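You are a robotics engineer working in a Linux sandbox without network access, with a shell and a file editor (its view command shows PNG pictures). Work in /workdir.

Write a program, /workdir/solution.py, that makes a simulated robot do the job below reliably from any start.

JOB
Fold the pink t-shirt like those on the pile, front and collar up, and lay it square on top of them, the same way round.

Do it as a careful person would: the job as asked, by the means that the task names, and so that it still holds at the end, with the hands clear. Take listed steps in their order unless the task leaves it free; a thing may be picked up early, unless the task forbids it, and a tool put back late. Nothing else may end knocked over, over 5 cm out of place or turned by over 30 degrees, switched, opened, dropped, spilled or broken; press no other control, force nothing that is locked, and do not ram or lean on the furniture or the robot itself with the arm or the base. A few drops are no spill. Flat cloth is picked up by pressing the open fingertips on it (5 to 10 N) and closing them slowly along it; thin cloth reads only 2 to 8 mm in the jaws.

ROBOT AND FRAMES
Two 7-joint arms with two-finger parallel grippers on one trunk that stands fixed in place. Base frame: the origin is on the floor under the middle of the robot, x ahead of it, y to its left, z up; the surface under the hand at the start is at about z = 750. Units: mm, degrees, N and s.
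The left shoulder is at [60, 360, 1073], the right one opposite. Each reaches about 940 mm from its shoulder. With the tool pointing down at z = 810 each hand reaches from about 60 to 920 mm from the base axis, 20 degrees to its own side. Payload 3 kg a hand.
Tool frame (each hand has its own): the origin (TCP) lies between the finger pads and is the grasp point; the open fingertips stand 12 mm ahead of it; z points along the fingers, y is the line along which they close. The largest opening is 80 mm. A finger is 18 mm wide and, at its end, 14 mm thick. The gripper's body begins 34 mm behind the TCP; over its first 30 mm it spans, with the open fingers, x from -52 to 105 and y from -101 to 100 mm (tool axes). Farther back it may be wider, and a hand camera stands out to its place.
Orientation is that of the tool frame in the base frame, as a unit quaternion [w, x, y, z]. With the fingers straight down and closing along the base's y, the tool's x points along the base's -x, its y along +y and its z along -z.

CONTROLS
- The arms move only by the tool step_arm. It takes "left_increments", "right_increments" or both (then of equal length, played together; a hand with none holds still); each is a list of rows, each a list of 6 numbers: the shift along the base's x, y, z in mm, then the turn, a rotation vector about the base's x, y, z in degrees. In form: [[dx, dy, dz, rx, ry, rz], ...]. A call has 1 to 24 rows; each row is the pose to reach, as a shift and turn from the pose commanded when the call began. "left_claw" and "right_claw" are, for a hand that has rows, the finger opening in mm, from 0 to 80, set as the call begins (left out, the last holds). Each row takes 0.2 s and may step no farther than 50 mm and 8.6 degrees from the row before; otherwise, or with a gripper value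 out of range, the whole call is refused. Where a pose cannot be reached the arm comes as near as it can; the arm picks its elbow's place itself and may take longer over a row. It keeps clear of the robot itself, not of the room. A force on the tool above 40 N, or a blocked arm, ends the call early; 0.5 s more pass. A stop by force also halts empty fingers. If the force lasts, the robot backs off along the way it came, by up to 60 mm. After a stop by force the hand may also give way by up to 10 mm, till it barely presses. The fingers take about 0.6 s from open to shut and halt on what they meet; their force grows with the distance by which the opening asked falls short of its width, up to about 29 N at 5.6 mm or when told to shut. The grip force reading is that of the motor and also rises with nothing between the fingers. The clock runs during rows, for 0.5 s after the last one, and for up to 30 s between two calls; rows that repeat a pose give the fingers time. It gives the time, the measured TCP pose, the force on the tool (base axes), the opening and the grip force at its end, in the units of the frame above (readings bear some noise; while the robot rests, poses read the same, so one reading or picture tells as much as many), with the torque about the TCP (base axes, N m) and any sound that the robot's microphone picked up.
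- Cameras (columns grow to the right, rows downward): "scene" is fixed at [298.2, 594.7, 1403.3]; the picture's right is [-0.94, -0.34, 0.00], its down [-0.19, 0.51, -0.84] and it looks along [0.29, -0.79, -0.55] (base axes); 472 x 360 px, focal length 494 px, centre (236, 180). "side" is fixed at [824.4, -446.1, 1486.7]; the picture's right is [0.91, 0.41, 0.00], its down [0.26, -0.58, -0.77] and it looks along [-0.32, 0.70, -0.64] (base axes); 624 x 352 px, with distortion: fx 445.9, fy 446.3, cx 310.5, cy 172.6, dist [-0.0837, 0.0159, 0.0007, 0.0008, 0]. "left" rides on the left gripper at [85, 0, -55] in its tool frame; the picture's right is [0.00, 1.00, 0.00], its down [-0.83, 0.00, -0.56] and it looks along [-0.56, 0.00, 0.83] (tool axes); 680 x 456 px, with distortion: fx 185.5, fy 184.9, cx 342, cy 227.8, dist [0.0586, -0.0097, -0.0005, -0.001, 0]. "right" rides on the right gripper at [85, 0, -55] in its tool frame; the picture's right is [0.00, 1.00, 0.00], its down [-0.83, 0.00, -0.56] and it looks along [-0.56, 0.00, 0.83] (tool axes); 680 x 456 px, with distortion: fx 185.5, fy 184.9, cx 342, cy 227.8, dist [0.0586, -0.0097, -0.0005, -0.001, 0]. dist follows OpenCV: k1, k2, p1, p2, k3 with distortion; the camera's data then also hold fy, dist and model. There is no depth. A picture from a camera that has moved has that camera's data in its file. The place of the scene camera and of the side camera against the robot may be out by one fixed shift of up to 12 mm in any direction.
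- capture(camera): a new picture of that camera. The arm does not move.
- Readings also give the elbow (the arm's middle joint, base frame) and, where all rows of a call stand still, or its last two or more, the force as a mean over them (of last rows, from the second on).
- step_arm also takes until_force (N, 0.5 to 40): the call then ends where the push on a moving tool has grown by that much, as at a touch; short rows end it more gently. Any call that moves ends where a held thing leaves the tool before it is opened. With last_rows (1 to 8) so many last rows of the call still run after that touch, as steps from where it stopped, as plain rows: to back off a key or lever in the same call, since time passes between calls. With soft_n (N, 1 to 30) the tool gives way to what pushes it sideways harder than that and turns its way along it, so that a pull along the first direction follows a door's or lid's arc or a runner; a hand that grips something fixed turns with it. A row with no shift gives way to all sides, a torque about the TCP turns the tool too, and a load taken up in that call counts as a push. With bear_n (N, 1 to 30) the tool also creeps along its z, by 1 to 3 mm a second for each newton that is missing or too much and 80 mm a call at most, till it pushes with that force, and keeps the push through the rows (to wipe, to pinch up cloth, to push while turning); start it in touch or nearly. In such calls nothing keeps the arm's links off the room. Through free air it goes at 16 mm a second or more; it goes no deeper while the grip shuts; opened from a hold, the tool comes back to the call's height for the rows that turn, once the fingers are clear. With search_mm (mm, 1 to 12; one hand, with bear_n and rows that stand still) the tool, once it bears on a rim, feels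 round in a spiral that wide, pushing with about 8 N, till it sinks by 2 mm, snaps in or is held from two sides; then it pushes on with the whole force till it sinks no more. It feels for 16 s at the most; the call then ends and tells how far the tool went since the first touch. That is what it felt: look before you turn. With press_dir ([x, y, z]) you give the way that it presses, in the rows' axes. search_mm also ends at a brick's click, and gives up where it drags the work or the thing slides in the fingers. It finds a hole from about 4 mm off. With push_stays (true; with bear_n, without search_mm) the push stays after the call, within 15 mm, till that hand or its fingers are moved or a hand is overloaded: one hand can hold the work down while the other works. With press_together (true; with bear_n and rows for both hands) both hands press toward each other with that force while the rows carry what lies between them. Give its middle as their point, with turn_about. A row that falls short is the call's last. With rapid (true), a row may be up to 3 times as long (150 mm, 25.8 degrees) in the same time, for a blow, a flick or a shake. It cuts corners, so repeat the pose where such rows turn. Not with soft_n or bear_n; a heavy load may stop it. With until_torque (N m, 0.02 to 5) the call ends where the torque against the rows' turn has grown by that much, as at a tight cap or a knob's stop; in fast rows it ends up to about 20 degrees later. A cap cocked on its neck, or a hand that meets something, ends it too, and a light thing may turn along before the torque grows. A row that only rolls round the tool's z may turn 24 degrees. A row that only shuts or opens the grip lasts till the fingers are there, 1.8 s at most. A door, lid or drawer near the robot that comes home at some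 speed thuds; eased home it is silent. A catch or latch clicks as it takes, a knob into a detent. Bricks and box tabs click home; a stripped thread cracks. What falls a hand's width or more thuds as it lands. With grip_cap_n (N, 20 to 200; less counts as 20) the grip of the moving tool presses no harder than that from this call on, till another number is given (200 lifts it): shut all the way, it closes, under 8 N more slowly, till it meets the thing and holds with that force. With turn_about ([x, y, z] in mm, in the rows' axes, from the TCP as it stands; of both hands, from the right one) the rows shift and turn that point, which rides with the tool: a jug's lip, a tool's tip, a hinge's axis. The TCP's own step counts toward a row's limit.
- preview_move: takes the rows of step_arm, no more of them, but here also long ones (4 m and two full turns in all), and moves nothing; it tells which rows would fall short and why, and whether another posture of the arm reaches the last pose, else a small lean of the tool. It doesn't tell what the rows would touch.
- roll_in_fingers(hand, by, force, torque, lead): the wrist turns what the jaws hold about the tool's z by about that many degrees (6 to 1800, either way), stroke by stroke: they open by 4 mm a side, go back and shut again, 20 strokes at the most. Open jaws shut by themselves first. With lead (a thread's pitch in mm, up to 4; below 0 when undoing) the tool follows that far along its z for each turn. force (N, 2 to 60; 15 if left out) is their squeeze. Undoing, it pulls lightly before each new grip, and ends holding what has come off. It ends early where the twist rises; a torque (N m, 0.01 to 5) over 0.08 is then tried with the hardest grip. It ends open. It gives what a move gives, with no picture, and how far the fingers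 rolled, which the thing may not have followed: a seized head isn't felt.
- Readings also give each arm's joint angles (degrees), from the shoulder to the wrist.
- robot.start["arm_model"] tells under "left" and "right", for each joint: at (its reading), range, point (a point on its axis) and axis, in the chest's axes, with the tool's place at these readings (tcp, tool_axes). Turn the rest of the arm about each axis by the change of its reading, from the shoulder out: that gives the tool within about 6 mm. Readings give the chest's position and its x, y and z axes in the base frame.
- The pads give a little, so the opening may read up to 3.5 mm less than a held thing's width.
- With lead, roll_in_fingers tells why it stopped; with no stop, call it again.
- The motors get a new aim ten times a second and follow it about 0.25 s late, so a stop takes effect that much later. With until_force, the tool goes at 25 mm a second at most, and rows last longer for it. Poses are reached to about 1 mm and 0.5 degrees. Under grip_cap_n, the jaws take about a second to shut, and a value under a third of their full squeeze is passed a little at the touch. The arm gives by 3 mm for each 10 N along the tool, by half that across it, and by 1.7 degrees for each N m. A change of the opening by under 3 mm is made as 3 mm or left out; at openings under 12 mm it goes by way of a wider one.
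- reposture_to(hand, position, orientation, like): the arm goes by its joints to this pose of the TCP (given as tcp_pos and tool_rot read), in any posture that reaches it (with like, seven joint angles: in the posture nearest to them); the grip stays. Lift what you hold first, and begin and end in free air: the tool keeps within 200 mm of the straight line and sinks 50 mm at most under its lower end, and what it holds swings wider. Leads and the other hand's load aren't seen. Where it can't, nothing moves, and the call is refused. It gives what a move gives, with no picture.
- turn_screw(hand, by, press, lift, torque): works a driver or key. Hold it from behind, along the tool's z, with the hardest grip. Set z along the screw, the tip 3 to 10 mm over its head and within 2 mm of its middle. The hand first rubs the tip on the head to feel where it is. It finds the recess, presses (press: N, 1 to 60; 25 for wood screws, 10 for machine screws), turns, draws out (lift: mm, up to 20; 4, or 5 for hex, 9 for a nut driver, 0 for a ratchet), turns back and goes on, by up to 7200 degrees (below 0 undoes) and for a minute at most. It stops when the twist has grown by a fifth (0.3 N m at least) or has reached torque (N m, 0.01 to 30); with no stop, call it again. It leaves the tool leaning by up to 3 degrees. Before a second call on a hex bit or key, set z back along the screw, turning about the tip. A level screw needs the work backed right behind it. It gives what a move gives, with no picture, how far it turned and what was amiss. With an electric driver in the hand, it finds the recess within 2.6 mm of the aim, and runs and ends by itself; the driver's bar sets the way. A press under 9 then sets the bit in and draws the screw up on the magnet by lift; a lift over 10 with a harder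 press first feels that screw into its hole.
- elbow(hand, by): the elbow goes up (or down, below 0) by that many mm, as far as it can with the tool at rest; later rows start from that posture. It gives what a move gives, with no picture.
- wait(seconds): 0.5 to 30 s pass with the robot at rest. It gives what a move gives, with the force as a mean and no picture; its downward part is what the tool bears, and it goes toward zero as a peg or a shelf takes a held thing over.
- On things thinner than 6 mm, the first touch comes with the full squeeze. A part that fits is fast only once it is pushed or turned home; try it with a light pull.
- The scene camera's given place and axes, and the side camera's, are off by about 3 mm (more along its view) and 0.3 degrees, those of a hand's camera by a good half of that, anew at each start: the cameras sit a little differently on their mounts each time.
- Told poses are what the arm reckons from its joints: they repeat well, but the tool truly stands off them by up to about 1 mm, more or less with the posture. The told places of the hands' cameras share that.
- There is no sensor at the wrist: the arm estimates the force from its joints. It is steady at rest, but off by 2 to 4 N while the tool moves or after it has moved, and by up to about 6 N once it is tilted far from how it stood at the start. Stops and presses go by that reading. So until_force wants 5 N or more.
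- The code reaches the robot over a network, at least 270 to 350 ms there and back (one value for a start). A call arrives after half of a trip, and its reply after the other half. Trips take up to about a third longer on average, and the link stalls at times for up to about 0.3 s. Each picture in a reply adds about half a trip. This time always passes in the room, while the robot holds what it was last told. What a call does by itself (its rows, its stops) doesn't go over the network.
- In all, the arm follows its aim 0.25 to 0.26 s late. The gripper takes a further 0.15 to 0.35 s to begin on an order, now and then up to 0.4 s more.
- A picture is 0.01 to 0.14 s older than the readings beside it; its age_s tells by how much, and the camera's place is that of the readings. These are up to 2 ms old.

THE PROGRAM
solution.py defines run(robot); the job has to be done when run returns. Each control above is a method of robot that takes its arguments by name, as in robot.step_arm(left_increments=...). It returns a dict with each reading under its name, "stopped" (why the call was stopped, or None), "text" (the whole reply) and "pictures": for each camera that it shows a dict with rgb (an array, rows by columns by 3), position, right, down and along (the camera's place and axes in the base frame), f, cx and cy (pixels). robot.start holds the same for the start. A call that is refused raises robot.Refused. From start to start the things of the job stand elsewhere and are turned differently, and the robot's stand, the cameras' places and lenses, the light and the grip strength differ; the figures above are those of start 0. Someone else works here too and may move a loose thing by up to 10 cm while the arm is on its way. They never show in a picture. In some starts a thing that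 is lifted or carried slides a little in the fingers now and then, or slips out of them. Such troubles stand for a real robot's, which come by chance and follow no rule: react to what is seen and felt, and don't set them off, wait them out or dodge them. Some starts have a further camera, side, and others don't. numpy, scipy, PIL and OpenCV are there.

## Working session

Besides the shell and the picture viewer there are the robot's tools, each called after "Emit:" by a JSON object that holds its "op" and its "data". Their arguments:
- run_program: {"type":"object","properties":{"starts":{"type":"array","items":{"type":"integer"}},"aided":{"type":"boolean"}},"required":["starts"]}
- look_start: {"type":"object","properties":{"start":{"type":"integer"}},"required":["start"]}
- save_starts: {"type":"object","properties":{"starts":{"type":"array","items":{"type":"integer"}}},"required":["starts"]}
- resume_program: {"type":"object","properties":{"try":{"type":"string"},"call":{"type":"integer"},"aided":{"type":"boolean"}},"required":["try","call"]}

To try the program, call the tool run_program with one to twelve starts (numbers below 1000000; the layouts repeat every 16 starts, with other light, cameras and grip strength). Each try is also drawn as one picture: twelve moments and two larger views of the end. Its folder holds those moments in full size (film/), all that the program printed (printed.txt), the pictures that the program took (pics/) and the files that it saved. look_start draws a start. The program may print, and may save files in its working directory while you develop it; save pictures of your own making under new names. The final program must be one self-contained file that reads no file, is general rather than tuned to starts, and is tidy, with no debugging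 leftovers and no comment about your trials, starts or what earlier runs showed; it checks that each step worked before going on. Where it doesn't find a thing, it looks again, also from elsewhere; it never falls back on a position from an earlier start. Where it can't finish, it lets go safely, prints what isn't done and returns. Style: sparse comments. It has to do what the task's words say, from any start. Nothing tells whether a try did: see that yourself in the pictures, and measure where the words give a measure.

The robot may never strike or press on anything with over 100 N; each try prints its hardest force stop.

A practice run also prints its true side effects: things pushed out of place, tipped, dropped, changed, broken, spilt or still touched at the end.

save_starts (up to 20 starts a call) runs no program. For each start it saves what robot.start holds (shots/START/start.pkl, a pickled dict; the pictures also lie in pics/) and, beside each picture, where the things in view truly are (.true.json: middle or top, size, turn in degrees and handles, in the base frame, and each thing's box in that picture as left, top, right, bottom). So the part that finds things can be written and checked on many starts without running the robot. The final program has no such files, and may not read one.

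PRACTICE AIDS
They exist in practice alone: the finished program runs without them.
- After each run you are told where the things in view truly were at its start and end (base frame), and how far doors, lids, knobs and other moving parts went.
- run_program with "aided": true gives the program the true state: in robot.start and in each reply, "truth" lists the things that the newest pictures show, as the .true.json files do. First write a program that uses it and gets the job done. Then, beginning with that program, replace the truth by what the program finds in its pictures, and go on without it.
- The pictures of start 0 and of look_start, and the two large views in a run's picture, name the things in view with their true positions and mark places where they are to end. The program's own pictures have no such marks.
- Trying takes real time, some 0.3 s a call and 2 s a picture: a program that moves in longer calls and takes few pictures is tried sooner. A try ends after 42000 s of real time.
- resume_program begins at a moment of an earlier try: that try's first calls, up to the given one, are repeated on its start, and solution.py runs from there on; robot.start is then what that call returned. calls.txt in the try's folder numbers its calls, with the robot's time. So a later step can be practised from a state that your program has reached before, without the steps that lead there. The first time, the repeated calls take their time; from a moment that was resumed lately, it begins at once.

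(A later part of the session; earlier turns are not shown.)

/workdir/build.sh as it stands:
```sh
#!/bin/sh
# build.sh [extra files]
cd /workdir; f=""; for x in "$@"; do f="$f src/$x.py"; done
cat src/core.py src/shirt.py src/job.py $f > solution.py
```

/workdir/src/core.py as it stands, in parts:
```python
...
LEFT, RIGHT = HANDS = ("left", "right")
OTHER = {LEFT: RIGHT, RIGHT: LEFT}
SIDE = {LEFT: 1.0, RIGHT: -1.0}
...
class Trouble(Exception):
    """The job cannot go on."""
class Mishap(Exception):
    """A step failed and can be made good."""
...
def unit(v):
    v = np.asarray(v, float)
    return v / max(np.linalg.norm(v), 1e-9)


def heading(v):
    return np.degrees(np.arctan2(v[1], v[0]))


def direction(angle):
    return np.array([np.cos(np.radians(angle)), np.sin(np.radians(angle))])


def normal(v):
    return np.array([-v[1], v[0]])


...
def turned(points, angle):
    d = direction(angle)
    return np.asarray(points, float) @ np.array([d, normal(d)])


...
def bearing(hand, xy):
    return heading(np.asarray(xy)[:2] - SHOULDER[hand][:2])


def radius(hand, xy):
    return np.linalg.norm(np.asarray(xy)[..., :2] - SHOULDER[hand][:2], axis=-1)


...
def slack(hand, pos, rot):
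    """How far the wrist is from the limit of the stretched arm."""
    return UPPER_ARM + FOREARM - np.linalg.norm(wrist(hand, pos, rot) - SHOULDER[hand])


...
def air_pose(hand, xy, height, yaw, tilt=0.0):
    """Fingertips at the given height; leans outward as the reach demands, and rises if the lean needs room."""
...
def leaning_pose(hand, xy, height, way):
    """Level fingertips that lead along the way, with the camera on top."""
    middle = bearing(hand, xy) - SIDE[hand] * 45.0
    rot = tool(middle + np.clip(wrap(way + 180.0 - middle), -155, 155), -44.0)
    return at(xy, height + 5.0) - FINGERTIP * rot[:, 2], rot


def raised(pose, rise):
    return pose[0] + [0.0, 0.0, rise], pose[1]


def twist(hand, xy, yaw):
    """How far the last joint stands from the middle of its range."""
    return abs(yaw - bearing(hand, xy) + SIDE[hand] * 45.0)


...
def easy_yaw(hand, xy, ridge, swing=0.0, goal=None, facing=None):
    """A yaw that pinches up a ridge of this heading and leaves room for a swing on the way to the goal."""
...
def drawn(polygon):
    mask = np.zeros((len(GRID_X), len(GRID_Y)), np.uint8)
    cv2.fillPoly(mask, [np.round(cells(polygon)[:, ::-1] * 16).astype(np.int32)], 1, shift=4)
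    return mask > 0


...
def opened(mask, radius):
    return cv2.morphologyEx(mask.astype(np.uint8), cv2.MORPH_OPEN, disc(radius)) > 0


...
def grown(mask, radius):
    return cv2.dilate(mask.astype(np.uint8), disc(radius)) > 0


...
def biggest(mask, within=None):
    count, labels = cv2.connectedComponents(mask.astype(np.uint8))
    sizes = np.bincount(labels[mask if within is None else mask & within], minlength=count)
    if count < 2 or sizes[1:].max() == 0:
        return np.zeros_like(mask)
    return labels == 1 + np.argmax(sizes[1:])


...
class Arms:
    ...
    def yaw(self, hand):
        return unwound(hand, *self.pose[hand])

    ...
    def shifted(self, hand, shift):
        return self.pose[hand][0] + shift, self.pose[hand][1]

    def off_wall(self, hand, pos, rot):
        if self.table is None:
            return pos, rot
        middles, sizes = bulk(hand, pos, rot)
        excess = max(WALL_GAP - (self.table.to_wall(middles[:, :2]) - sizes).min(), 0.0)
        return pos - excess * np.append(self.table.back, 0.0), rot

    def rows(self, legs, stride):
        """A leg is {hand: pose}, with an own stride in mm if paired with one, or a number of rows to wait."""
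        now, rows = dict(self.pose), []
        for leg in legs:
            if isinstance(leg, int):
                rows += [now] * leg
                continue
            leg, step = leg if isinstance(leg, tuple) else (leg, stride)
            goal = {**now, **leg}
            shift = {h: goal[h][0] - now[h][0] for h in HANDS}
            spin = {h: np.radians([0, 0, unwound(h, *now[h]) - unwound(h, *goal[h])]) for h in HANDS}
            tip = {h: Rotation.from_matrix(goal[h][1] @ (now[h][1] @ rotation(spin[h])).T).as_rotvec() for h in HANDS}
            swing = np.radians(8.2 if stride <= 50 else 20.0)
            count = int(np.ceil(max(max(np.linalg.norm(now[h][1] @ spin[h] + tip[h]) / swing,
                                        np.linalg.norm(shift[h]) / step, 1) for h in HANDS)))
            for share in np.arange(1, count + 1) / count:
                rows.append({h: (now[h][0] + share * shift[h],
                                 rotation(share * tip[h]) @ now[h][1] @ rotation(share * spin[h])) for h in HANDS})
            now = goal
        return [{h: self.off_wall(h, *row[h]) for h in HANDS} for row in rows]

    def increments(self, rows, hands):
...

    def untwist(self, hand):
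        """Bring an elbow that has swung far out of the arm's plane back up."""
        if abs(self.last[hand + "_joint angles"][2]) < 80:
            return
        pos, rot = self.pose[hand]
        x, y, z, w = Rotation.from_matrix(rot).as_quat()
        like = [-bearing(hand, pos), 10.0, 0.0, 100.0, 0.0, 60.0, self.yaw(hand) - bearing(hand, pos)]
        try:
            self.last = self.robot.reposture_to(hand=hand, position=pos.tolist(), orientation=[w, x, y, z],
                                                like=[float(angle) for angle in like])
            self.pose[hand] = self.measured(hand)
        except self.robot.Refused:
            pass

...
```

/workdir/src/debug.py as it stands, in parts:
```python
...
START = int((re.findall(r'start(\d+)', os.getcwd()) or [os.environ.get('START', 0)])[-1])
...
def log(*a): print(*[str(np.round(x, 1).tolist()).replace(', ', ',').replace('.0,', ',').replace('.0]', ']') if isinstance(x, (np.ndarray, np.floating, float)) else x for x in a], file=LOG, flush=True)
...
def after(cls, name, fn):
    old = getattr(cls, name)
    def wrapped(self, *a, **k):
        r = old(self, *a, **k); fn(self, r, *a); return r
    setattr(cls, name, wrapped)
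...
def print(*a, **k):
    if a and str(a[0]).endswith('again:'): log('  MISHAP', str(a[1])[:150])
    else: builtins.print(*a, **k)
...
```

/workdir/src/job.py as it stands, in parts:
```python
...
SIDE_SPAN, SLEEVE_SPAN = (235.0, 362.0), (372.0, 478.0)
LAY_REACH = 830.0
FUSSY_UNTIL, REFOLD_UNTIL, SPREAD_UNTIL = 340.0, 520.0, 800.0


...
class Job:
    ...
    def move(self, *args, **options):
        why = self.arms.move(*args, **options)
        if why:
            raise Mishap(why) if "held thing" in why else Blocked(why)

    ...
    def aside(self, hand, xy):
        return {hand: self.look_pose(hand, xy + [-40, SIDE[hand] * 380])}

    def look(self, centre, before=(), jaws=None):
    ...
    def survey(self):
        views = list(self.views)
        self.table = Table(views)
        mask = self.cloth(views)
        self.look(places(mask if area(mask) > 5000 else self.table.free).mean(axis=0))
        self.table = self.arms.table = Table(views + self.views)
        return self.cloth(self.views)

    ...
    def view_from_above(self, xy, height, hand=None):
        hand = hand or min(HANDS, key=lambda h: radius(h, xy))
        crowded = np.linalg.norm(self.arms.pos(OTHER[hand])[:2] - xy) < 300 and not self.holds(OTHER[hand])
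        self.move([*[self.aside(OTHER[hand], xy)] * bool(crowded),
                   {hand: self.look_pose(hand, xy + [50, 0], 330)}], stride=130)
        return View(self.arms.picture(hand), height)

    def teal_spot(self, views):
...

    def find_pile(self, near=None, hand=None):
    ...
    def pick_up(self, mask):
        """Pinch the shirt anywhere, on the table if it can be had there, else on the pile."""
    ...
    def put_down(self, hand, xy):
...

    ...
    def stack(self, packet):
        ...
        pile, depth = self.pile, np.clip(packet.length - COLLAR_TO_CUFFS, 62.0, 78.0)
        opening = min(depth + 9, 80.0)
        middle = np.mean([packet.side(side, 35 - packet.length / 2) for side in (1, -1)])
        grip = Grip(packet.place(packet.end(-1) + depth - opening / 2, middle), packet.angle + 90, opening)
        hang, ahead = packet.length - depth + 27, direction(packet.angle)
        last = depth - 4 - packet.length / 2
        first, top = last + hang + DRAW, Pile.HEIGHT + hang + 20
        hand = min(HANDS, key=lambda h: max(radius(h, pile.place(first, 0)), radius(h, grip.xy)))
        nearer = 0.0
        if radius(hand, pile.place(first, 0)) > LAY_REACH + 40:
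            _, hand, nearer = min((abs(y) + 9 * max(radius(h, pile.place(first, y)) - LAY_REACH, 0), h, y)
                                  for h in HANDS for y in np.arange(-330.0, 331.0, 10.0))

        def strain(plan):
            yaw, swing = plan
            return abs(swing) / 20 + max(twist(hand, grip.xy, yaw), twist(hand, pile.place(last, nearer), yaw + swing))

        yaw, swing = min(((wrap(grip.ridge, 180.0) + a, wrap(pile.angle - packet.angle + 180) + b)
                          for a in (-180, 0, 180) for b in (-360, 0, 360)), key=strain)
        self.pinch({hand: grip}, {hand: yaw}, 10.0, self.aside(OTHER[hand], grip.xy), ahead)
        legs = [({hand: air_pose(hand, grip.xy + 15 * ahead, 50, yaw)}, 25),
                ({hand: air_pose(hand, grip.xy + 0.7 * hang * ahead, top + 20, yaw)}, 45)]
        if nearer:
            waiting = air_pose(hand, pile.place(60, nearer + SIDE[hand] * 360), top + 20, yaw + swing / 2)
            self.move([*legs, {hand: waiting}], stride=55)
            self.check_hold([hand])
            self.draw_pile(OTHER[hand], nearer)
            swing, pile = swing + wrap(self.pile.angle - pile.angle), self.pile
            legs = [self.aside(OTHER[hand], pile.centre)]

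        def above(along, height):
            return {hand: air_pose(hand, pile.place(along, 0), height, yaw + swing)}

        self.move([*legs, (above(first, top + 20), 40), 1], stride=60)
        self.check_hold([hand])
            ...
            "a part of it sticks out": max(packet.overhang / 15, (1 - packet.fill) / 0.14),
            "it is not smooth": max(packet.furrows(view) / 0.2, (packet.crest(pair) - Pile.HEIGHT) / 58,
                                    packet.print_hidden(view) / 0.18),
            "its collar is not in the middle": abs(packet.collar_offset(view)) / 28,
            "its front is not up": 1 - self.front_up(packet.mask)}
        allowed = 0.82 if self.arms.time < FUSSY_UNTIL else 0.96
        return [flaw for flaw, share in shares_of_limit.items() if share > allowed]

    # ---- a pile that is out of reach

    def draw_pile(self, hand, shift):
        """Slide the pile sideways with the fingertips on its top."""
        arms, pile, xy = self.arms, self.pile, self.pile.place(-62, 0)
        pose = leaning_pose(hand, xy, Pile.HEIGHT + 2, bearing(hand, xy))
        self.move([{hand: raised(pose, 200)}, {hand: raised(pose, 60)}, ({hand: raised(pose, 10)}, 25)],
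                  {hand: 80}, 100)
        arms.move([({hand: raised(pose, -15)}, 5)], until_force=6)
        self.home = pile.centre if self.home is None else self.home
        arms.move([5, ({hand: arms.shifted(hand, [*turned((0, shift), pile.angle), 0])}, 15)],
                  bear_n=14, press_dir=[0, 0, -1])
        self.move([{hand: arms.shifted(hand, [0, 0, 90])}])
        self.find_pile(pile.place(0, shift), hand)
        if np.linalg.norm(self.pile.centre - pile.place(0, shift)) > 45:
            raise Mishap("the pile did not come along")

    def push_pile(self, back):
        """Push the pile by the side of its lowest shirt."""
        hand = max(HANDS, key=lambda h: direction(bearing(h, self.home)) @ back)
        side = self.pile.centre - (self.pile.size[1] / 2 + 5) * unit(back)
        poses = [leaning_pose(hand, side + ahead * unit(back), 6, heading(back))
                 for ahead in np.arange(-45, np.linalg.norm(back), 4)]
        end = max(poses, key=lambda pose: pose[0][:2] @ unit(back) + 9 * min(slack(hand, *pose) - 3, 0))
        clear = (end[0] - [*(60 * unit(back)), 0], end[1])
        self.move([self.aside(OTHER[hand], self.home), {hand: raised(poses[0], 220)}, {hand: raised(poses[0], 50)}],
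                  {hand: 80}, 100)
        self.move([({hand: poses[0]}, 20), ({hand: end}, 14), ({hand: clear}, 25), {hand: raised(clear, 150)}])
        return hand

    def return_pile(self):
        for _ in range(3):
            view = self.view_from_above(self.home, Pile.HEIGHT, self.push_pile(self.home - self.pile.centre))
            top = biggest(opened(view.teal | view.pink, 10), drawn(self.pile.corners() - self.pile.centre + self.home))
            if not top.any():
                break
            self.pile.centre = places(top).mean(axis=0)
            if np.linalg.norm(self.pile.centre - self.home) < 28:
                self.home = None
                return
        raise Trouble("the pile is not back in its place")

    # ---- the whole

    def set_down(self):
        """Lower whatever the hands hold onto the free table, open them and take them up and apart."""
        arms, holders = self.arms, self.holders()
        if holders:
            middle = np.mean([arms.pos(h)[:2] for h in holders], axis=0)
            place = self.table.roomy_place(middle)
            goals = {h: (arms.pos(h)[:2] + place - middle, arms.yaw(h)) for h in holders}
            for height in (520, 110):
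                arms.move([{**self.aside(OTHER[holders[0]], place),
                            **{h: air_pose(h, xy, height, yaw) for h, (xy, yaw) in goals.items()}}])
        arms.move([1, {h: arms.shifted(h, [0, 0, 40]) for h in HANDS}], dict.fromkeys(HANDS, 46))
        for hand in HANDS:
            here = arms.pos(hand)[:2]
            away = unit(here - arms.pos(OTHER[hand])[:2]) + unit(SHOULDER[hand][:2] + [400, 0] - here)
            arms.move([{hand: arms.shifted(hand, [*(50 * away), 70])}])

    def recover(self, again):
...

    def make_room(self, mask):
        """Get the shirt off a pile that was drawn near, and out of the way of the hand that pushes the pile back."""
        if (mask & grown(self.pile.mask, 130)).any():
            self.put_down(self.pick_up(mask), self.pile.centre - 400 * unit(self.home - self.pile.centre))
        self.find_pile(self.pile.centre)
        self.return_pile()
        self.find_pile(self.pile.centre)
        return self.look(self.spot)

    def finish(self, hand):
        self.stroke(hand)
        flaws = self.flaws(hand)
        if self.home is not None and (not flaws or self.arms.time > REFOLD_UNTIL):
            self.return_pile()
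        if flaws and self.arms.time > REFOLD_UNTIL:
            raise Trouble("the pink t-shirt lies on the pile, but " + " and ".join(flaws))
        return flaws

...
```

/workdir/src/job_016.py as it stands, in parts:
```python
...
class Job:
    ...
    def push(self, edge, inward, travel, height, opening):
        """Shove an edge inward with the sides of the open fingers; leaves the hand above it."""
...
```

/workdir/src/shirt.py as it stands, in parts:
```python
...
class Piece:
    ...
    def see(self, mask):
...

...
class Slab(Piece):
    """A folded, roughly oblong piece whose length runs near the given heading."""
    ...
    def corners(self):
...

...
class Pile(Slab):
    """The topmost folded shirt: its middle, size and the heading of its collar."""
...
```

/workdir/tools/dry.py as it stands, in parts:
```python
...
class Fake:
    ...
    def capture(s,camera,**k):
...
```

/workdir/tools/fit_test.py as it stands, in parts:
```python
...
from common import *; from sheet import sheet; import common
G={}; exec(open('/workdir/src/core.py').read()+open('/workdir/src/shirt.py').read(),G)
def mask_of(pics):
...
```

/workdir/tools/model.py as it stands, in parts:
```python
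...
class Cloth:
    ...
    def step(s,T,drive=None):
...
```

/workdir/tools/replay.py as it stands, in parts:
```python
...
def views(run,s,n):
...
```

```bash
cd /workdir; for s in 4 36 68 52 8 72; do echo == $s; grep -E "PUSH|Error|Mishap|Blocked|crash" runs/029_start$s/log.txt | cut -c1-200; done; tail -22 runs/029_start8/log.txt | cut -c1-200
```

```text
== 4
PUSH 6 0 14 dragged c:16,280,-3 z760 t0 t:6,276,0 z781 t0
  PUSH off [-0,-0,-1] [-0,0,0] line 13 j [-62,80,60,116,-136,22,-125] f [0,-4,0] gap 79.8 c:16,280,-3 z760 t0 t:6,276,0 z781 t0 
  PUSH off [-1,0,-0] [0,0,0] line 9 j [-49,82,60,103,-125,20,-134] f [-2,-1,2] gap 79.8 c:29,252,6 z760 t0 t:18,240,9 z781 t0 
  PUSH off [-1,0,3] [-0,-0,0] line 6 j [-35,84,57,88,-110,16,-145] f [-3,-1,6] gap 79.8 c:28,171,4 z760 t0 t:16,163,7 z781 t0 
  PUSH off [-1,0,3] [-1,0,0] line 4 j [-20,87,54,71,-83,14,-167] f [-4,2,8] gap 79.7 c:7,75,-8 z760 t0 t:-3,76,-5 z781 t0 
  PUSH off [-0,-0,3] [-1,0,-0] line 1 j [3,100,63,32,-55,25,-202] f [-5,-1,6] gap 79.9 c:-21,-10,-22 z760 t0 t:-28,-11,-19 z781 t0 
PUSH 3 -12 14 dragged c:14,279,-22 z760 t0 t:8,279,-19 z781 t0
  PUSH off [-1,-0,0] [-0,0,-0] line 12 j [-23,50,28,131,-14,-33,-209] f [0,-2,-1] gap 79.8 c:14,279,-22 z760 t0 t:8,279,-19 z781 t0 
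  PUSH off [0,0,-1] [0,-0,-0] line 8 j [-9,53,18,116,-28,-26,-190] f [1,-4,-1] gap 79.9 c:39,225,-9 z760 t0 t:30,229,-6 z781 t0 
  PUSH off [0,0,1] [0,-0,0] line 6 j [-7,60,21,100,-30,-16,-188] f [-3,-0,4] gap 79.9 c:59,179,4 z760 t0 t:48,173,7 z781 t0 
  PUSH off [-0,2,3] [0,-0,1] line 4 j [-5,70,28,81,-32,-4,-190] f [-4,2,6] gap 79.9 c:62,101,6 z760 t0 t:52,95,9 z781 t0 
  PUSH off [1,1,2] [0,-1,0] line 1 j [4,90,42,43,-34,16,-202] f [-4,0,8] gap 79.7 c:64,16,7 z760 t0 t:54,10,10 z781 t0 
    raise Mishap(why) if "held thing" in why else Blocked(why)
<run_path>.Blocked: an arm fell short
crash
== 36
PUSH 3 -12 14 dragged c:15,277,-3 z760 t0 t:5,273,0 z781 t0
  PUSH off [-0,0,0] [0,-0,0] line 12 j [-62,81,60,117,-137,23,-125] f [1,-1,-1] gap 80.0 c:15,277,-3 z760 t0 t:5,273,0 z781 t0 
  PUSH off [-1,0,1] [0,0,0] line 8 j [-49,82,60,104,-126,20,-133] f [-2,3,2] gap 79.8 c:27,250,5 z760 t0 t:16,239,8 z781 t0 
  PUSH off [-0,1,4] [1,-1,0] line 5 j [-35,84,58,89,-112,16,-144] f [-3,3,7] gap 79.8 c:25,169,3 z760 t0 t:13,162,5 z781 t0 
  PUSH off [0,2,5] [0,-0,-0] line 3 j [-20,86,54,71,-84,14,-166] f [-5,4,7] gap 80.0 c:22,87,0 z760 t0 t:10,82,3 z781 t0 
  PUSH off [2,2,6] [-0,-1,-0] line 1 j [2,99,64,35,-60,24,-199] f [-4,2,10] gap 79.8 c:18,3,-2 z760 t0 t:7,1,1 z781 t0 
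PUSH 3 0 7 dragged c:18,275,-2 z760 t0 t:8,274,0 z781 t0
  PUSH off [-0,-1,-1] [0,-0,-0] line 13 j [-15,49,18,128,-22,-33,-196] f [-1,-0,-1] gap 80.0 c:18,275,-2 z760 t0 t:8,274,0 z781 t0 
  PUSH off [-0,-1,1] [0,-0,-0] line 9 j [-10,53,18,114,-27,-25,-191] f [-2,0,-1] gap 80.0 c:30,251,6 z760 t0 t:18,242,9 z781 t0 
  PUSH off [-1,1,3] [1,-0,0] line 6 j [-7,60,22,99,-29,-14,-190] f [-4,4,6] gap 80.0 c:28,173,4 z760 t0 t:15,166,6 z781 t0 
  PUSH off [1,1,5] [0,-0,0] line 4 j [-5,72,29,78,-31,-2,-193] f [-3,2,7] gap 80.0 c:26,90,2 z760 t0 t:11,86,4 z781 t0 
  PUSH off [2,1,5] [0,-0,0] line 2 j [5,92,44,37,-33,19,-205] f [-6,3,9] gap 80.0 c:23,8,0 z760 t0 t:10,5,1 z781 t0 
PUSH 6 0 14 dragged c:19,275,-1 z760 t0 t:7,274,1 z781 t0
  PUSH off [-0,-1,-0] [0,-0,0] line 13 j [-16,49,20,128,-21,-33,-198] f [-0,-1,-1] gap 80.0 c:19,275,-1 z760 t0 t:7,274,1 z781 t0 
  PUSH off [-0,-1,0] [0,-0,-0] line 9 j [-10,53,18,115,-27,-25,-190] f [-1,-1,-1] gap 80.0 c:29,253,6 z760 t0 t:16,245,8 z781 t0 
  PUSH off [-0,-0,3] [0,-0,-0] line 6 j [-8,60,23,98,-30,-14,-189] f [-3,3,6] gap 79.8 c:26,171,3 z760 t0 t:13,165,5 z781 t0 
  PUSH off [-1,-0,2] [-0,-0,-0] line 3 j [-7,73,32,77,-38,-1,-189] f [-1,0,4] gap 79.8 c:19,87,-1 z760 t0 t:7,85,1 z781 t0 
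  PUSH off [-0,-0,3] [-0,-0,-0] line 1 j [4,92,44,38,-32,19,-206] f [-3,1,7] gap 80.0 c:17,7,-2 z760 t0 t:6,6,0 z781 t0 
== 68
PUSH 3 0 7 dragged c:12,281,-2 z760 t0 t:3,277,0 z781 t0
  PUSH off [-0,-0,-1] [-0,0,0] line 13 j [-60,77,58,115,-138,20,-119] f [1,5,2] gap 80.0 c:12,281,-2 z760 t0 t:3,277,0 z781 t0 
  PUSH off [-1,-0,1] [-0,0,0] line 9 j [-47,78,56,102,-126,16,-127] f [-2,7,3] gap 80.0 c:26,253,6 z760 t0 t:15,241,9 z781 t0 
  PUSH off [-0,1,4] [0,-0,0] line 6 j [-34,81,54,88,-109,13,-143] f [-4,11,11] gap 80.0 c:23,172,4 z760 t0 t:11,162,6 z781 t0 
  PUSH off [-1,1,3] [-0,-0,1] line 4 j [-20,87,54,71,-85,14,-165] f [-2,9,9] gap 80.0 c:19,89,1 z760 t0 t:6,83,4 z781 t0 
  PUSH off [0,1,3] [-0,-0,0] line 2 j [1,100,64,34,-58,24,-199] f [-3,10,8] gap 80.0 c:14,6,-1 z760 t0 t:3,1,1 z781 t0 
PUSH 6 0 14 dragged c:14,279,-2 z760 t0 t:4,275,1 z781 t0
  PUSH off [-1,-1,-1] [-0,0,0] line 13 j [-17,49,20,128,-22,-33,-197] f [1,5,3] gap 80.0 c:14,279,-2 z760 t0 t:4,275,1 z781 t0 
  PUSH off [0,-0,-0] [-0,0,0] line 9 j [-11,53,19,115,-28,-24,-190] f [-1,6,2] gap 80.0 c:26,253,6 z760 t0 t:15,242,9 z781 t0 
  PUSH off [-0,-1,3] [-1,0,-0] line 6 j [-10,61,24,99,-31,-14,-189] f [-4,7,9] gap 80.0 c:19,170,1 z760 t0 t:7,164,4 z781 t0 
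  PUSH off [-1,0,3] [-1,0,-0] line 4 j [-8,73,33,77,-38,-0,-189] f [-2,7,6] gap 80.0 c:-7,72,-13 z760 t0 t:-16,77,-10 z781 t0 
  PUSH off [-1,0,2] [-1,0,-0] line 2 j [3,92,44,40,-33,18,-204] f [-3,6,7] gap 80.0 c:-35,-4,-27 z760 t0 t:-43,-6,-24 z781 t0 
PUSH 3 -12 14 dragged c:9,283,-27 z760 t0 t:3,279,-24 z781 t0
  PUSH off [1,-0,0] [-1,1,-0] line 12 j [-24,50,28,132,-15,-33,-208] f [-0,5,-0] gap 80.0 c:9,283,-27 z760 t0 t:3,279,-24 z781 t0 
  PUSH off [-1,-1,-0] [-1,0,-0] line 8 j [-11,53,19,117,-28,-26,-190] f [-2,5,5] gap 80.0 c:29,230,-20 z760 t0 t:22,232,-17 z781 t0 
  PUSH off [-0,-0,1] [-0,-0,-0] line 5 j [-8,60,22,101,-30,-17,-189] f [-2,6,5] gap 80.0 c:47,166,-13 z760 t0 t:39,166,-8 z781 t0 
  PUSH off [-1,0,3] [-0,-0,0] line 4 j [-5,70,28,81,-32,-5,-191] f [0,8,7] gap 80.0 c:55,87,-8 z760 t0 t:46,88,-3 z781 t0 
  PUSH off [1,1,4] [-0,-1,0] line 1 j [2,89,42,45,-35,15,-201] f [-3,8,9] gap 80.0 c:66,11,-1 z760 t0 t:57,7,4 z781 t0 
== 52
PUSH 6 -12 14 dragged c:12,278,-3 z760 t0 t:3,275,0 z781 t0
  PUSH off [-0,0,-1] [0,-0,0] line 12 j [-60,77,59,116,-138,20,-120] f [2,1,1] gap 80.0 c:12,278,-3 z760 t0 t:3,275,0 z781 t0 
  PUSH off [0,-0,1] [0,0,-0] line 8 j [-47,78,57,104,-126,17,-128] f [1,2,6] gap 80.0 c:25,253,5 z760 t0 t:14,243,8 z781 t0 
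  PUSH off [0,1,4] [-0,-0,0] line 5 j [-34,82,56,89,-110,14,-143] f [-1,4,10] gap 79.8 c:22,173,3 z760 t0 t:10,165,5 z781 t0 
  PUSH off [-1,0,3] [-1,0,0] line 3 j [-21,87,55,72,-86,14,-166] f [0,4,8] gap 79.9 c:-7,70,-12 z760 t0 t:-15,76,-9 z781 t0 
  PUSH off [-0,1,3] [-1,0,-0] line 1 j [-2,98,64,40,-62,24,-196] f [1,4,7] gap 79.8 c:-34,-8,-26 z760 t0 t:-41,-11,-23 z781 t0 
PUSH 1 0 14 dragged c:9,283,-26 z760 t0 t:3,280,-23 z781 t0
  PUSH off [0,0,1] [0,-0,0] line 13 j [-21,51,25,129,-15,-33,-206] f [4,2,3] gap 79.6 c:9,283,-26 z760 t0 t:3,280,-23 z781 t0 
  PUSH off [-47,44,0] [0,-0,3] line 12 j [-18,51,23,126,-18,-31,-202] f [3,0,1] gap 80.0 c:11,269,-22 z760 t0 t:5,269,-19 z781 t0 stopped in row 3 (left hand): the force on the tool passed its limit a
  PUSH off [-71,68,0] [0,0,4] line 10 j [-10,52,17,118,-27,-27,-190] f [3,2,2] gap 80.0 c:25,231,-13 z760 t0 t:17,236,-10 z781 t0 stopped in row 5 (left hand): the force on the tool passed its limit a
  PUSH off [-54,53,0] [0,0,3] line 7 j [-7,62,22,97,-30,-14,-188] f [3,1,-0] gap 80.0 c:55,167,4 z760 t0 t:46,161,7 z781 t0 stopped in row 9 (left hand): the force on the tool passed its limit at 43 N
  PUSH off [-86,84,0] [0,0,4] line 5 j [-6,66,25,88,-31,-8,-189] f [3,-0,0] gap 80.0 c:60,130,3 z760 t0 t:50,125,6 z781 t0 stopped in row 5 (left hand): the force on the tool passed its limit at 40 N 
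    raise Mishap(why) if "held thing" in why else Blocked(why)
<run_path>.Blocked: stopped in row 3 (left hand): the force on the tool passed its limit at 40 N (the readings are from after the stop); the commanded pose is now the measured one
crash
== 8
PUSH 6 0 14 dragged c:13,196,-3 z760 t0 t:3,192,0 z781 t0
  PUSH off [0,-0,1] [0,0,-0] line 1 j [135,-78,-122,110,-132,19,-125] f [2,1,2] gap 79.9 c:13,196,-3 z760 t0 t:3,192,0 z781 t0 
  PUSH off [0,0,2] [0,0,0] line 0 j [144,-79,-123,100,-122,16,-132] f [2,3,3] gap 79.9 c:11,183,-3 z760 t0 t:1,180,0 z781 t0 
  PUSH off [-0,0,3] [-1,0,-0] line -1 j [153,-83,-123,89,-110,16,-142] f [0,4,7] gap 79.9 c:6,121,-6 z760 t0 t:-4,121,-3 z781 t0 
  PUSH off [-0,0,2] [-0,0,-0] line -1 j [162,-89,-120,75,-99,18,-155] f [1,2,6] gap 79.9 c:-3,55,-10 z760 t0 t:-12,58,-7 z781 t0 
  PUSH off [-22,22,2] [-0,0,-0] line -1 j [164,-99,-109,68,-103,26,-164] f [1,1,4] gap 79.9 c:-3,25,-10 z760 t0 t:-12,29,-7 z781 t0 an arm fell short
    raise Mishap(why) if "held thing" in why else Blocked(why)
<run_path>.Blocked: an arm fell short
crash
== 72
PUSH 3 0 7 dragged c:11,199,-3 z760 t0 t:1,194,0 z781 t0
  PUSH off [0,-0,1] [0,0,-0] line 1 j [135,-78,-122,110,-132,19,-125] f [1,0,1] gap 80.0 c:11,199,-3 z760 t0 t:1,194,0 z781 t0 
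  PUSH off [-1,1,2] [0,0,0] line 0 j [144,-80,-123,100,-122,16,-132] f [-2,3,4] gap 80.0 c:10,180,-3 z760 t0 t:0,178,-1 z781 t0 
  PUSH off [0,1,4] [0,0,0] line 0 j [153,-83,-123,88,-112,16,-141] f [-3,3,8] gap 80.0 c:9,121,-3 z760 t0 t:0,118,-1 z781 t0 
  PUSH off [0,0,2] [-0,0,0] line -1 j [162,-89,-120,74,-100,19,-155] f [-0,1,5] gap 80.0 c:7,60,-4 z760 t0 t:-3,57,-1 z781 t0 
  PUSH off [-24,24,2] [0,-0,0] line -1 j [164,-99,-109,68,-104,26,-162] f [1,-0,4] gap 80.0 c:8,34,-3 z760 t0 t:-2,31,-1 z781 t0 an arm fell short
    raise Mishap(why) if "held thing" in why else Blocked(why)
<run_path>.Blocked: an arm fell short
crash
  PUSH off [-22,22,2] [-0,0,-0] line -1 j [164,-99,-109,68,-103,26,-164] f [1,1,4] gap 79.9 c:-3,25,-10 z760 t0 t:-12,29,-7 z781 t0 an arm fell short
#32 push_pile t=63.4 +3.4 6r 3s l [767,-6,917] f[3,0,1] g79.9 j3=-108 
#33 view_from_above<find_pile t=66.4 +3.0 12r 2s l [722,2,1052] f[0,0,0] g79.9 j3=-89 
Traceback (most recent call last):
  File "solution.py", line 1493, in run
    try: robot.job = Job(robot); robot.job.work(); end = 'done'
                                 ~~~~~~~~~~~~~~^^
  File "solution.py", line 1535, in work
    s.find_pile(s.home, hand)
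    ~~~~~~~~~~~^^^^^^^^^^^^^^
  File "solution.py", line 876, in find_pile
    view = self.view_from_above(self.spot + shift if near is None else near, Pile.RIM_HEIGHT, hand)
  File "solution.py", line 866, in view_from_above
    self.move([*[self.aside(OTHER[hand], xy)] * bool(crowded),
    ~~~~~~~~~^^^^^^^^^^^^^^^^^^^^^^^^^^^^^^^^^^^^^^^^^^^^^^^^^
  File "solution.py", line 802, in move
    raise Mishap(why) if "held thing" in why else Blocked(why)
<run_path>.Blocked: an arm fell short

crash
```

```bash
cd /workdir; cp src/core.py src/core_028.py; cp src/shirt.py src/shirt_028.py
python - <<'E'
import re
p='src/core.py'; s=open(p).read()
s=s.replace('''        return [{h: self.off_wall(h, *row[h]) for h in HANDS} for row in rows]
''','''        return self.kept_off_wall(rows, 49.8 if stride <= 50 else 149.0)

    def kept_off_wall(self, rows, longest):
        """The rows moved clear of the wall, with more rows where that has lengthened a step."""
        now, kept = self.pose, []
        for row in rows:
            row = {h: self.off_wall(h, *row[h]) for h in HANDS}
            count = int(max(np.linalg.norm(row[h][0] - now[h][0]) for h in HANDS) // longest) + 1
            kept += [{h: (now[h][0] + share * (row[h][0] - now[h][0]), row[h][1]) for h in HANDS}
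                     for share in np.arange(1, count + 1) / count]
            now = row
        return kept
''')
s=s.replace('''    def untwist(self, hand):
        """Bring an elbow that has swung far out of the arm's plane back up."""
        if abs(self.last[hand + "_joint angles"][2]) < 80:
            return
        pos, rot = self.pose[hand]
        x, y, z, w = Rotation.from_matrix(rot).as_quat()
        like = [-bearing(hand, pos), 10.0, 0.0, 100.0, 0.0, 60.0, self.yaw(hand) - bearing(hand, pos)]
''','''    def untwist(self, hand, limit=80.0):
        """Bring an elbow that has swung far out of the arm's plane back up."""
        if abs(self.last[hand + "_joint angles"][2]) < limit:
            return
        pos, rot = self.pose[hand]
        x, y, z, w = Rotation.from_matrix(rot).as_quat()
        lean = np.degrees(np.arcsin(rot[:2, 2] @ direction(bearing(hand, pos))))
        like = [-bearing(hand, pos), 10.0, 0.0, 110.0, 0.0, 60.0 - lean, self.yaw(hand) - bearing(hand, pos)]
''')
open(p,'w').write(s)
p='src/job.py'; s=open(p).read()
a=s.index('    # ---- a pile that is out of reach'); b=s.index('    # ---- the whole')
s=s[:a]+'''    # ---- a pile that is out of reach

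    def draw_pile(self, hand, goal):
        """Slide the bare pile with the fingertips on its top."""
        arms, pile, xy = self.arms, self.pile, self.pile.place(-62, 0)
        pose = leaning_pose(hand, xy, Pile.HEIGHT + 2, bearing(hand, xy))
        self.move([{hand: raised(pose, 200)}, {hand: raised(pose, 60)}, ({hand: raised(pose, 10)}, 25)],
                  {hand: 80}, 100)
        arms.move([({hand: raised(pose, -15)}, 5)], until_force=6)
        self.home = pile.centre if self.home is None else self.home
        arms.move([5, ({hand: arms.shifted(hand, [*(goal - pile.centre), 0])}, 15)], bear_n=14, press_dir=[0, 0, -1])
        self.move([{hand: arms.shifted(hand, [0, 0, 90])}])
        self.find_pile(goal, hand)
        if np.linalg.norm(self.pile.centre - goal) > 30:
            raise Mishap("the pile did not come along")

    def push_pile(self, shift):
        """Push the pile by the side of its lowest shirt."""
        arms, way = self.arms, unit(shift)
        hand = max(HANDS, key=lambda h: direction(bearing(h, self.home)) @ way)
        reach = ((self.pile.corners() - self.pile.centre) @ way).max()
        side = self.pile.centre - (np.abs(turned(way, -self.pile.angle)) ** 2 @ self.pile.size / 2 + 3) * way
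        poses = [leaning_pose(hand, xy, PUSH_HEIGHT, heading(way))
                 for xy in np.linspace(self.pile.centre - (reach + 40) * way, side + shift, 60)]
        end = max(poses, key=lambda pose: pose[0][:2] @ way + 9 * min(slack(hand, *pose) - 3, 0))
        arms.move([self.aside(OTHER[hand], self.home), {hand: raised(poses[0], 220)}], {hand: 80}, 100)
        arms.untwist(hand, 40.0)
        arms.move([{hand: raised(poses[0], 220)}, {hand: raised(poses[0], 50)}, ({hand: poses[0]}, 20),
                   ({hand: end}, 14)])
        clear = arms.shifted(hand, [*(-60 * way), 10])
        arms.move([({hand: clear}, 25), {hand: raised(clear, 200)}])
        arms.untwist(hand)
        return hand

    def pile_top(self, view, near):
        place = drawn(self.pile.corners() - self.pile.centre + near)
        return Slab(biggest(opened(view.teal | view.pink, 10), place), self.pile.angle)

    def return_pile(self):
        """Push the pile home in stages with the shirt on it, following it by the outline of its top."""
        pile, top = self.pile, self.pile_top(self.views[0], self.pile.centre)
        for pushes in range(6):
            distance = np.linalg.norm(self.home - pile.centre)
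            if distance < (24 if pushes < 3 else 40):
                self.home = None
                return
            goal = pile.centre + (self.home - pile.centre) / np.ceil(distance / PUSH_STAGE)
            view = self.view_from_above(goal, Pile.HEIGHT + 14, self.push_pile(goal - pile.centre))
            before, top = top, self.pile_top(view, goal)
            pile.centre, pile.angle = pile.centre + top.centre - before.centre, pile.angle + top.angle - before.angle
        raise Trouble("the pile is not back in its place")

'''+s[b:]
a=s.index('    def make_room(self, mask):'); b=s.index('    def finish(self, hand):')
s=s[:a]+'''    def make_room(self, mask):
        """Get the shirt off a pile that was drawn near, and slide the pile back."""
        if (mask & grown(self.pile.mask, 30)).any():
            self.put_down(self.pick_up(mask), self.pile.centre - 280 * unit(self.home - self.pile.centre))
        self.find_pile(self.pile.centre)
        hand = min(HANDS, key=lambda h: radius(h, self.home))
        self.move([self.aside(OTHER[hand], self.pile.centre)], stride=130)
        self.draw_pile(hand, self.home)
        self.home = None
        return self.look(self.spot)

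'''+s[b:]
s=s.replace('''        nearer = 0.0
        if radius(hand, pile.place(first, 0)) > LAY_REACH + 40:
            _, hand, nearer = min((abs(y) + 9 * max(radius(h, pile.place(first, y)) - LAY_REACH, 0), h, y)
                                  for h in HANDS for y in np.arange(-330.0, 331.0, 10.0))
''','''        nearer, sideways = 0.0, normal(self.table.back)
        if radius(hand, pile.place(first, 0)) > LAY_REACH + 40:
            _, hand, nearer = min((abs(y) + 9 * max(radius(h, pile.place(first, 0) + y * sideways) - LAY_REACH, 0), h, y)
                                  for h in HANDS for y in np.arange(-330.0, 331.0, 10.0))
        site = pile.centre + nearer * sideways
''')
s=s.replace('twist(hand, pile.place(last, nearer), yaw + swing))','twist(hand, site, yaw + swing))')
s=s.replace('''            waiting = air_pose(hand, pile.place(60, nearer + SIDE[hand] * 360), top + 20, yaw + swing / 2)
''','''            waiting = air_pose(hand, site + 60 * self.table.back + SIDE[hand] * 360 * sideways, top + 20, yaw + swing / 2)
''')
s=s.replace('self.draw_pile(OTHER[hand], nearer)','self.draw_pile(OTHER[hand], site)')
s=s.replace('LAY_REACH = 830.0\n','LAY_REACH = 830.0\nPUSH_HEIGHT, PUSH_STAGE = 3.3, 150.0\n')
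open(p,'w').write(s)
E
diff src/job_028.py src/job.py | head -60; awk 'length>120' src/job.py
```

```text
15a16
> PUSH_HEIGHT, PUSH_STAGE = 3.3, 150.0
486c487
<         nearer = 0.0
---
>         nearer, sideways = 0.0, normal(self.table.back)
488c489
<             _, hand, nearer = min((abs(y) + 9 * max(radius(h, pile.place(first, y)) - LAY_REACH, 0), h, y)
---
>             _, hand, nearer = min((abs(y) + 9 * max(radius(h, pile.place(first, 0) + y * sideways) - LAY_REACH, 0), h, y)
489a491
>         site = pile.centre + nearer * sideways
493c495
<             return abs(swing) / 20 + max(twist(hand, grip.xy, yaw), twist(hand, pile.place(last, nearer), yaw + swing))
---
>             return abs(swing) / 20 + max(twist(hand, grip.xy, yaw), twist(hand, site, yaw + swing))
501c503
<             waiting = air_pose(hand, pile.place(60, nearer + SIDE[hand] * 360), top + 20, yaw + swing / 2)
---
>             waiting = air_pose(hand, site + 60 * self.table.back + SIDE[hand] * 360 * sideways, top + 20, yaw + swing / 2)
504c506
<             self.draw_pile(OTHER[hand], nearer)
---
>             self.draw_pile(OTHER[hand], site)
553,554c555,556
<     def draw_pile(self, hand, shift):
<         """Slide the pile sideways with the fingertips on its top."""
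---
>     def draw_pile(self, hand, goal):
>         """Slide the bare pile with the fingertips on its top."""
561,562c563
<         arms.move([5, ({hand: arms.shifted(hand, [*turned((0, shift), pile.angle), 0])}, 15)],
<                   bear_n=14, press_dir=[0, 0, -1])
---
>         arms.move([5, ({hand: arms.shifted(hand, [*(goal - pile.centre), 0])}, 15)], bear_n=14, press_dir=[0, 0, -1])
564,565c565,566
<         self.find_pile(pile.place(0, shift), hand)
<         if np.linalg.norm(self.pile.centre - pile.place(0, shift)) > 45:
---
>         self.find_pile(goal, hand)
>         if np.linalg.norm(self.pile.centre - goal) > 30:
568c569
<     def push_pile(self, back):
---
>     def push_pile(self, shift):
570,578c571,584
<         hand = max(HANDS, key=lambda h: direction(bearing(h, self.home)) @ back)
<         side = self.pile.centre - (self.pile.size[1] / 2 + 5) * unit(back)
<         poses = [leaning_pose(hand, side + ahead * unit(back), 6, heading(back))
<                  for ahead in np.arange(-45, np.linalg.norm(back), 4)]
<         end = max(poses, key=lambda pose: pose[0][:2] @ unit(back) + 9 * min(slack(hand, *pose) - 3, 0))
<         clear = (end[0] - [*(60 * unit(back)), 0], end[1])
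<         self.move([self.aside(OTHER[hand], self.home), {hand: raised(poses[0], 220)}, {hand: raised(poses[0], 50)}],
<                   {hand: 80}, 100)
<         self.move([({hand: poses[0]}, 20), ({hand: end}, 14), ({hand: clear}, 25), {hand: raised(clear, 150)}])
---
>         arms, way = self.arms, unit(shift)
>         hand = max(HANDS, key=lambda h: direction(bearing(h, self.home)) @ way)
>         reach = ((self.pile.corners() - self.pile.centre) @ way).max()
>         side = self.pile.centre - (np.abs(turned(way, -self.pile.angle)) ** 2 @ self.pile.size / 2 + 3) * way
            _, hand, nearer = min((abs(y) + 9 * max(radius(h, pile.place(first, 0) + y * sideways) - LAY_REACH, 0), h, y)
            waiting = air_pose(hand, site + 60 * self.table.back + SIDE[hand] * 360 * sideways, top + 20, yaw + swing / 2)
```

```bash
cd /workdir; python - <<'E'
p='src/job.py'; s=open(p).read()
s=s.replace('''        nearer, sideways = 0.0, normal(self.table.back)
        if radius(hand, pile.place(first, 0)) > LAY_REACH + 40:
            _, hand, nearer = min((abs(y) + 9 * max(radius(h, pile.place(first, 0) + y * sideways) - LAY_REACH, 0), h, y)
                                  for h in HANDS for y in np.arange(-330.0, 331.0, 10.0))
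''','''        nearer, sideways, farthest = 0.0, normal(self.table.back), pile.place(first, 0)
        if radius(hand, farthest) > LAY_REACH + 40:
            _, hand, nearer = min((abs(y) + 9 * max(radius(h, farthest + y * sideways) - LAY_REACH, 0), h, y)
                                  for h in HANDS for y in np.arange(-330.0, 331.0, 10.0))
''')
s=s.replace('''            waiting = air_pose(hand, site + 60 * self.table.back + SIDE[hand] * 360 * sideways, top + 20, yaw + swing / 2)
            self.move([*legs, {hand: waiting}], stride=55)
''','''            waiting = site + 60 * self.table.back + SIDE[hand] * 360 * sideways
            self.move([*legs, {hand: air_pose(hand, waiting, top + 20, yaw + swing / 2)}], stride=55)
''')
s=s.replace('''            pile.centre, pile.angle = pile.centre + top.centre - before.centre, pile.angle + top.angle - before.angle
''','''            pile.centre, pile.angle = pile.centre + top.centre - before.centre, pile.angle + top.angle - before.angle
            pile.see(drawn(pile.corners()))
''')
open(p,'w').write(s)
E
cat > src/shear.py <<'E'

def piles(s, cam, home):
    T = {t['name'][7:11]: t for t in s.arms.robot.capture(camera=cam)['truth'] if 'folded' in t['name']}
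    f = lambda t: '%d,%d,%d' % (*turned(np.array(t['centre'][:2]) - home, -46).round(), t['yaw'] + 44)
    return ' '.join(k[0] + ':' + f(t) for k, t in sorted(T.items()))
def setup(spy):
    k = START // 16; far = START % 16 == 4
    home = [958, -53] if far else [887, -124]
    after(Job, 'push_pile', lambda s, r, *a: log('  PUSH', a[0], np.round(s.arms.last[r + '_joint angles']), piles(s, r, home)))
    def work(s):
        mask = s.survey(); s.find_pile(s.teal_spot(s.views))
        s.put_down(s.pick_up(mask), s.pile.place(130, 640))
        for cycle in range(3):
            s.find_pile(s.pile.centre)
            s.move([s.aside(LEFT, s.pile.centre + [0, 200])], stride=130)
            s.draw_pile(RIGHT, s.pile.centre + normal(s.table.back) * (278 if far else 195))
            log('PUSH dragged', piles(s, RIGHT, home))
            if cycle == k % 3:
                s.make_room(np.zeros_like(mask)); s.find_pile(s.pile.centre); builtins.print('drag', piles(s, RIGHT, home))
            else:
                s.move([s.aside(RIGHT, s.pile.centre)], stride=130)
                if k > 2: s.move([{LEFT: air_pose(LEFT, s.pile.centre, 200, easy_yaw(LEFT, s.pile.centre, s.pile.angle))}], stride=100)
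                s.views = [s.view_from_above(s.pile.centre, 54, LEFT)]
                s.return_pile(); builtins.print('push', piles(s, LEFT, home))
    Job.work = work; spy.cap = 230
E
./build.sh debug shear; awk 'length>120' src/job.py src/core.py; timeout 300 python tools/dry.py 4 2>&1 | tail -8 | cut -c1-200
```

```text
    s.draw_pile(RIGHT, s.pile.centre + normal(s.table.back) * (278 if far else 195))
    ~~~~~~~~~~~^^^^^^^^^^^^^^^^^^^^^^^^^^^^^^^^^^^^^^^^^^^^^^^^^^^^^^^^^^^^^^^^^^^^^
  File "/workdir/solution.py", line 1328, in draw_pile
    raise Mishap("the pile did not come along")
<run_path>.Mishap: the pile did not come along

crash
crash 41 1
```

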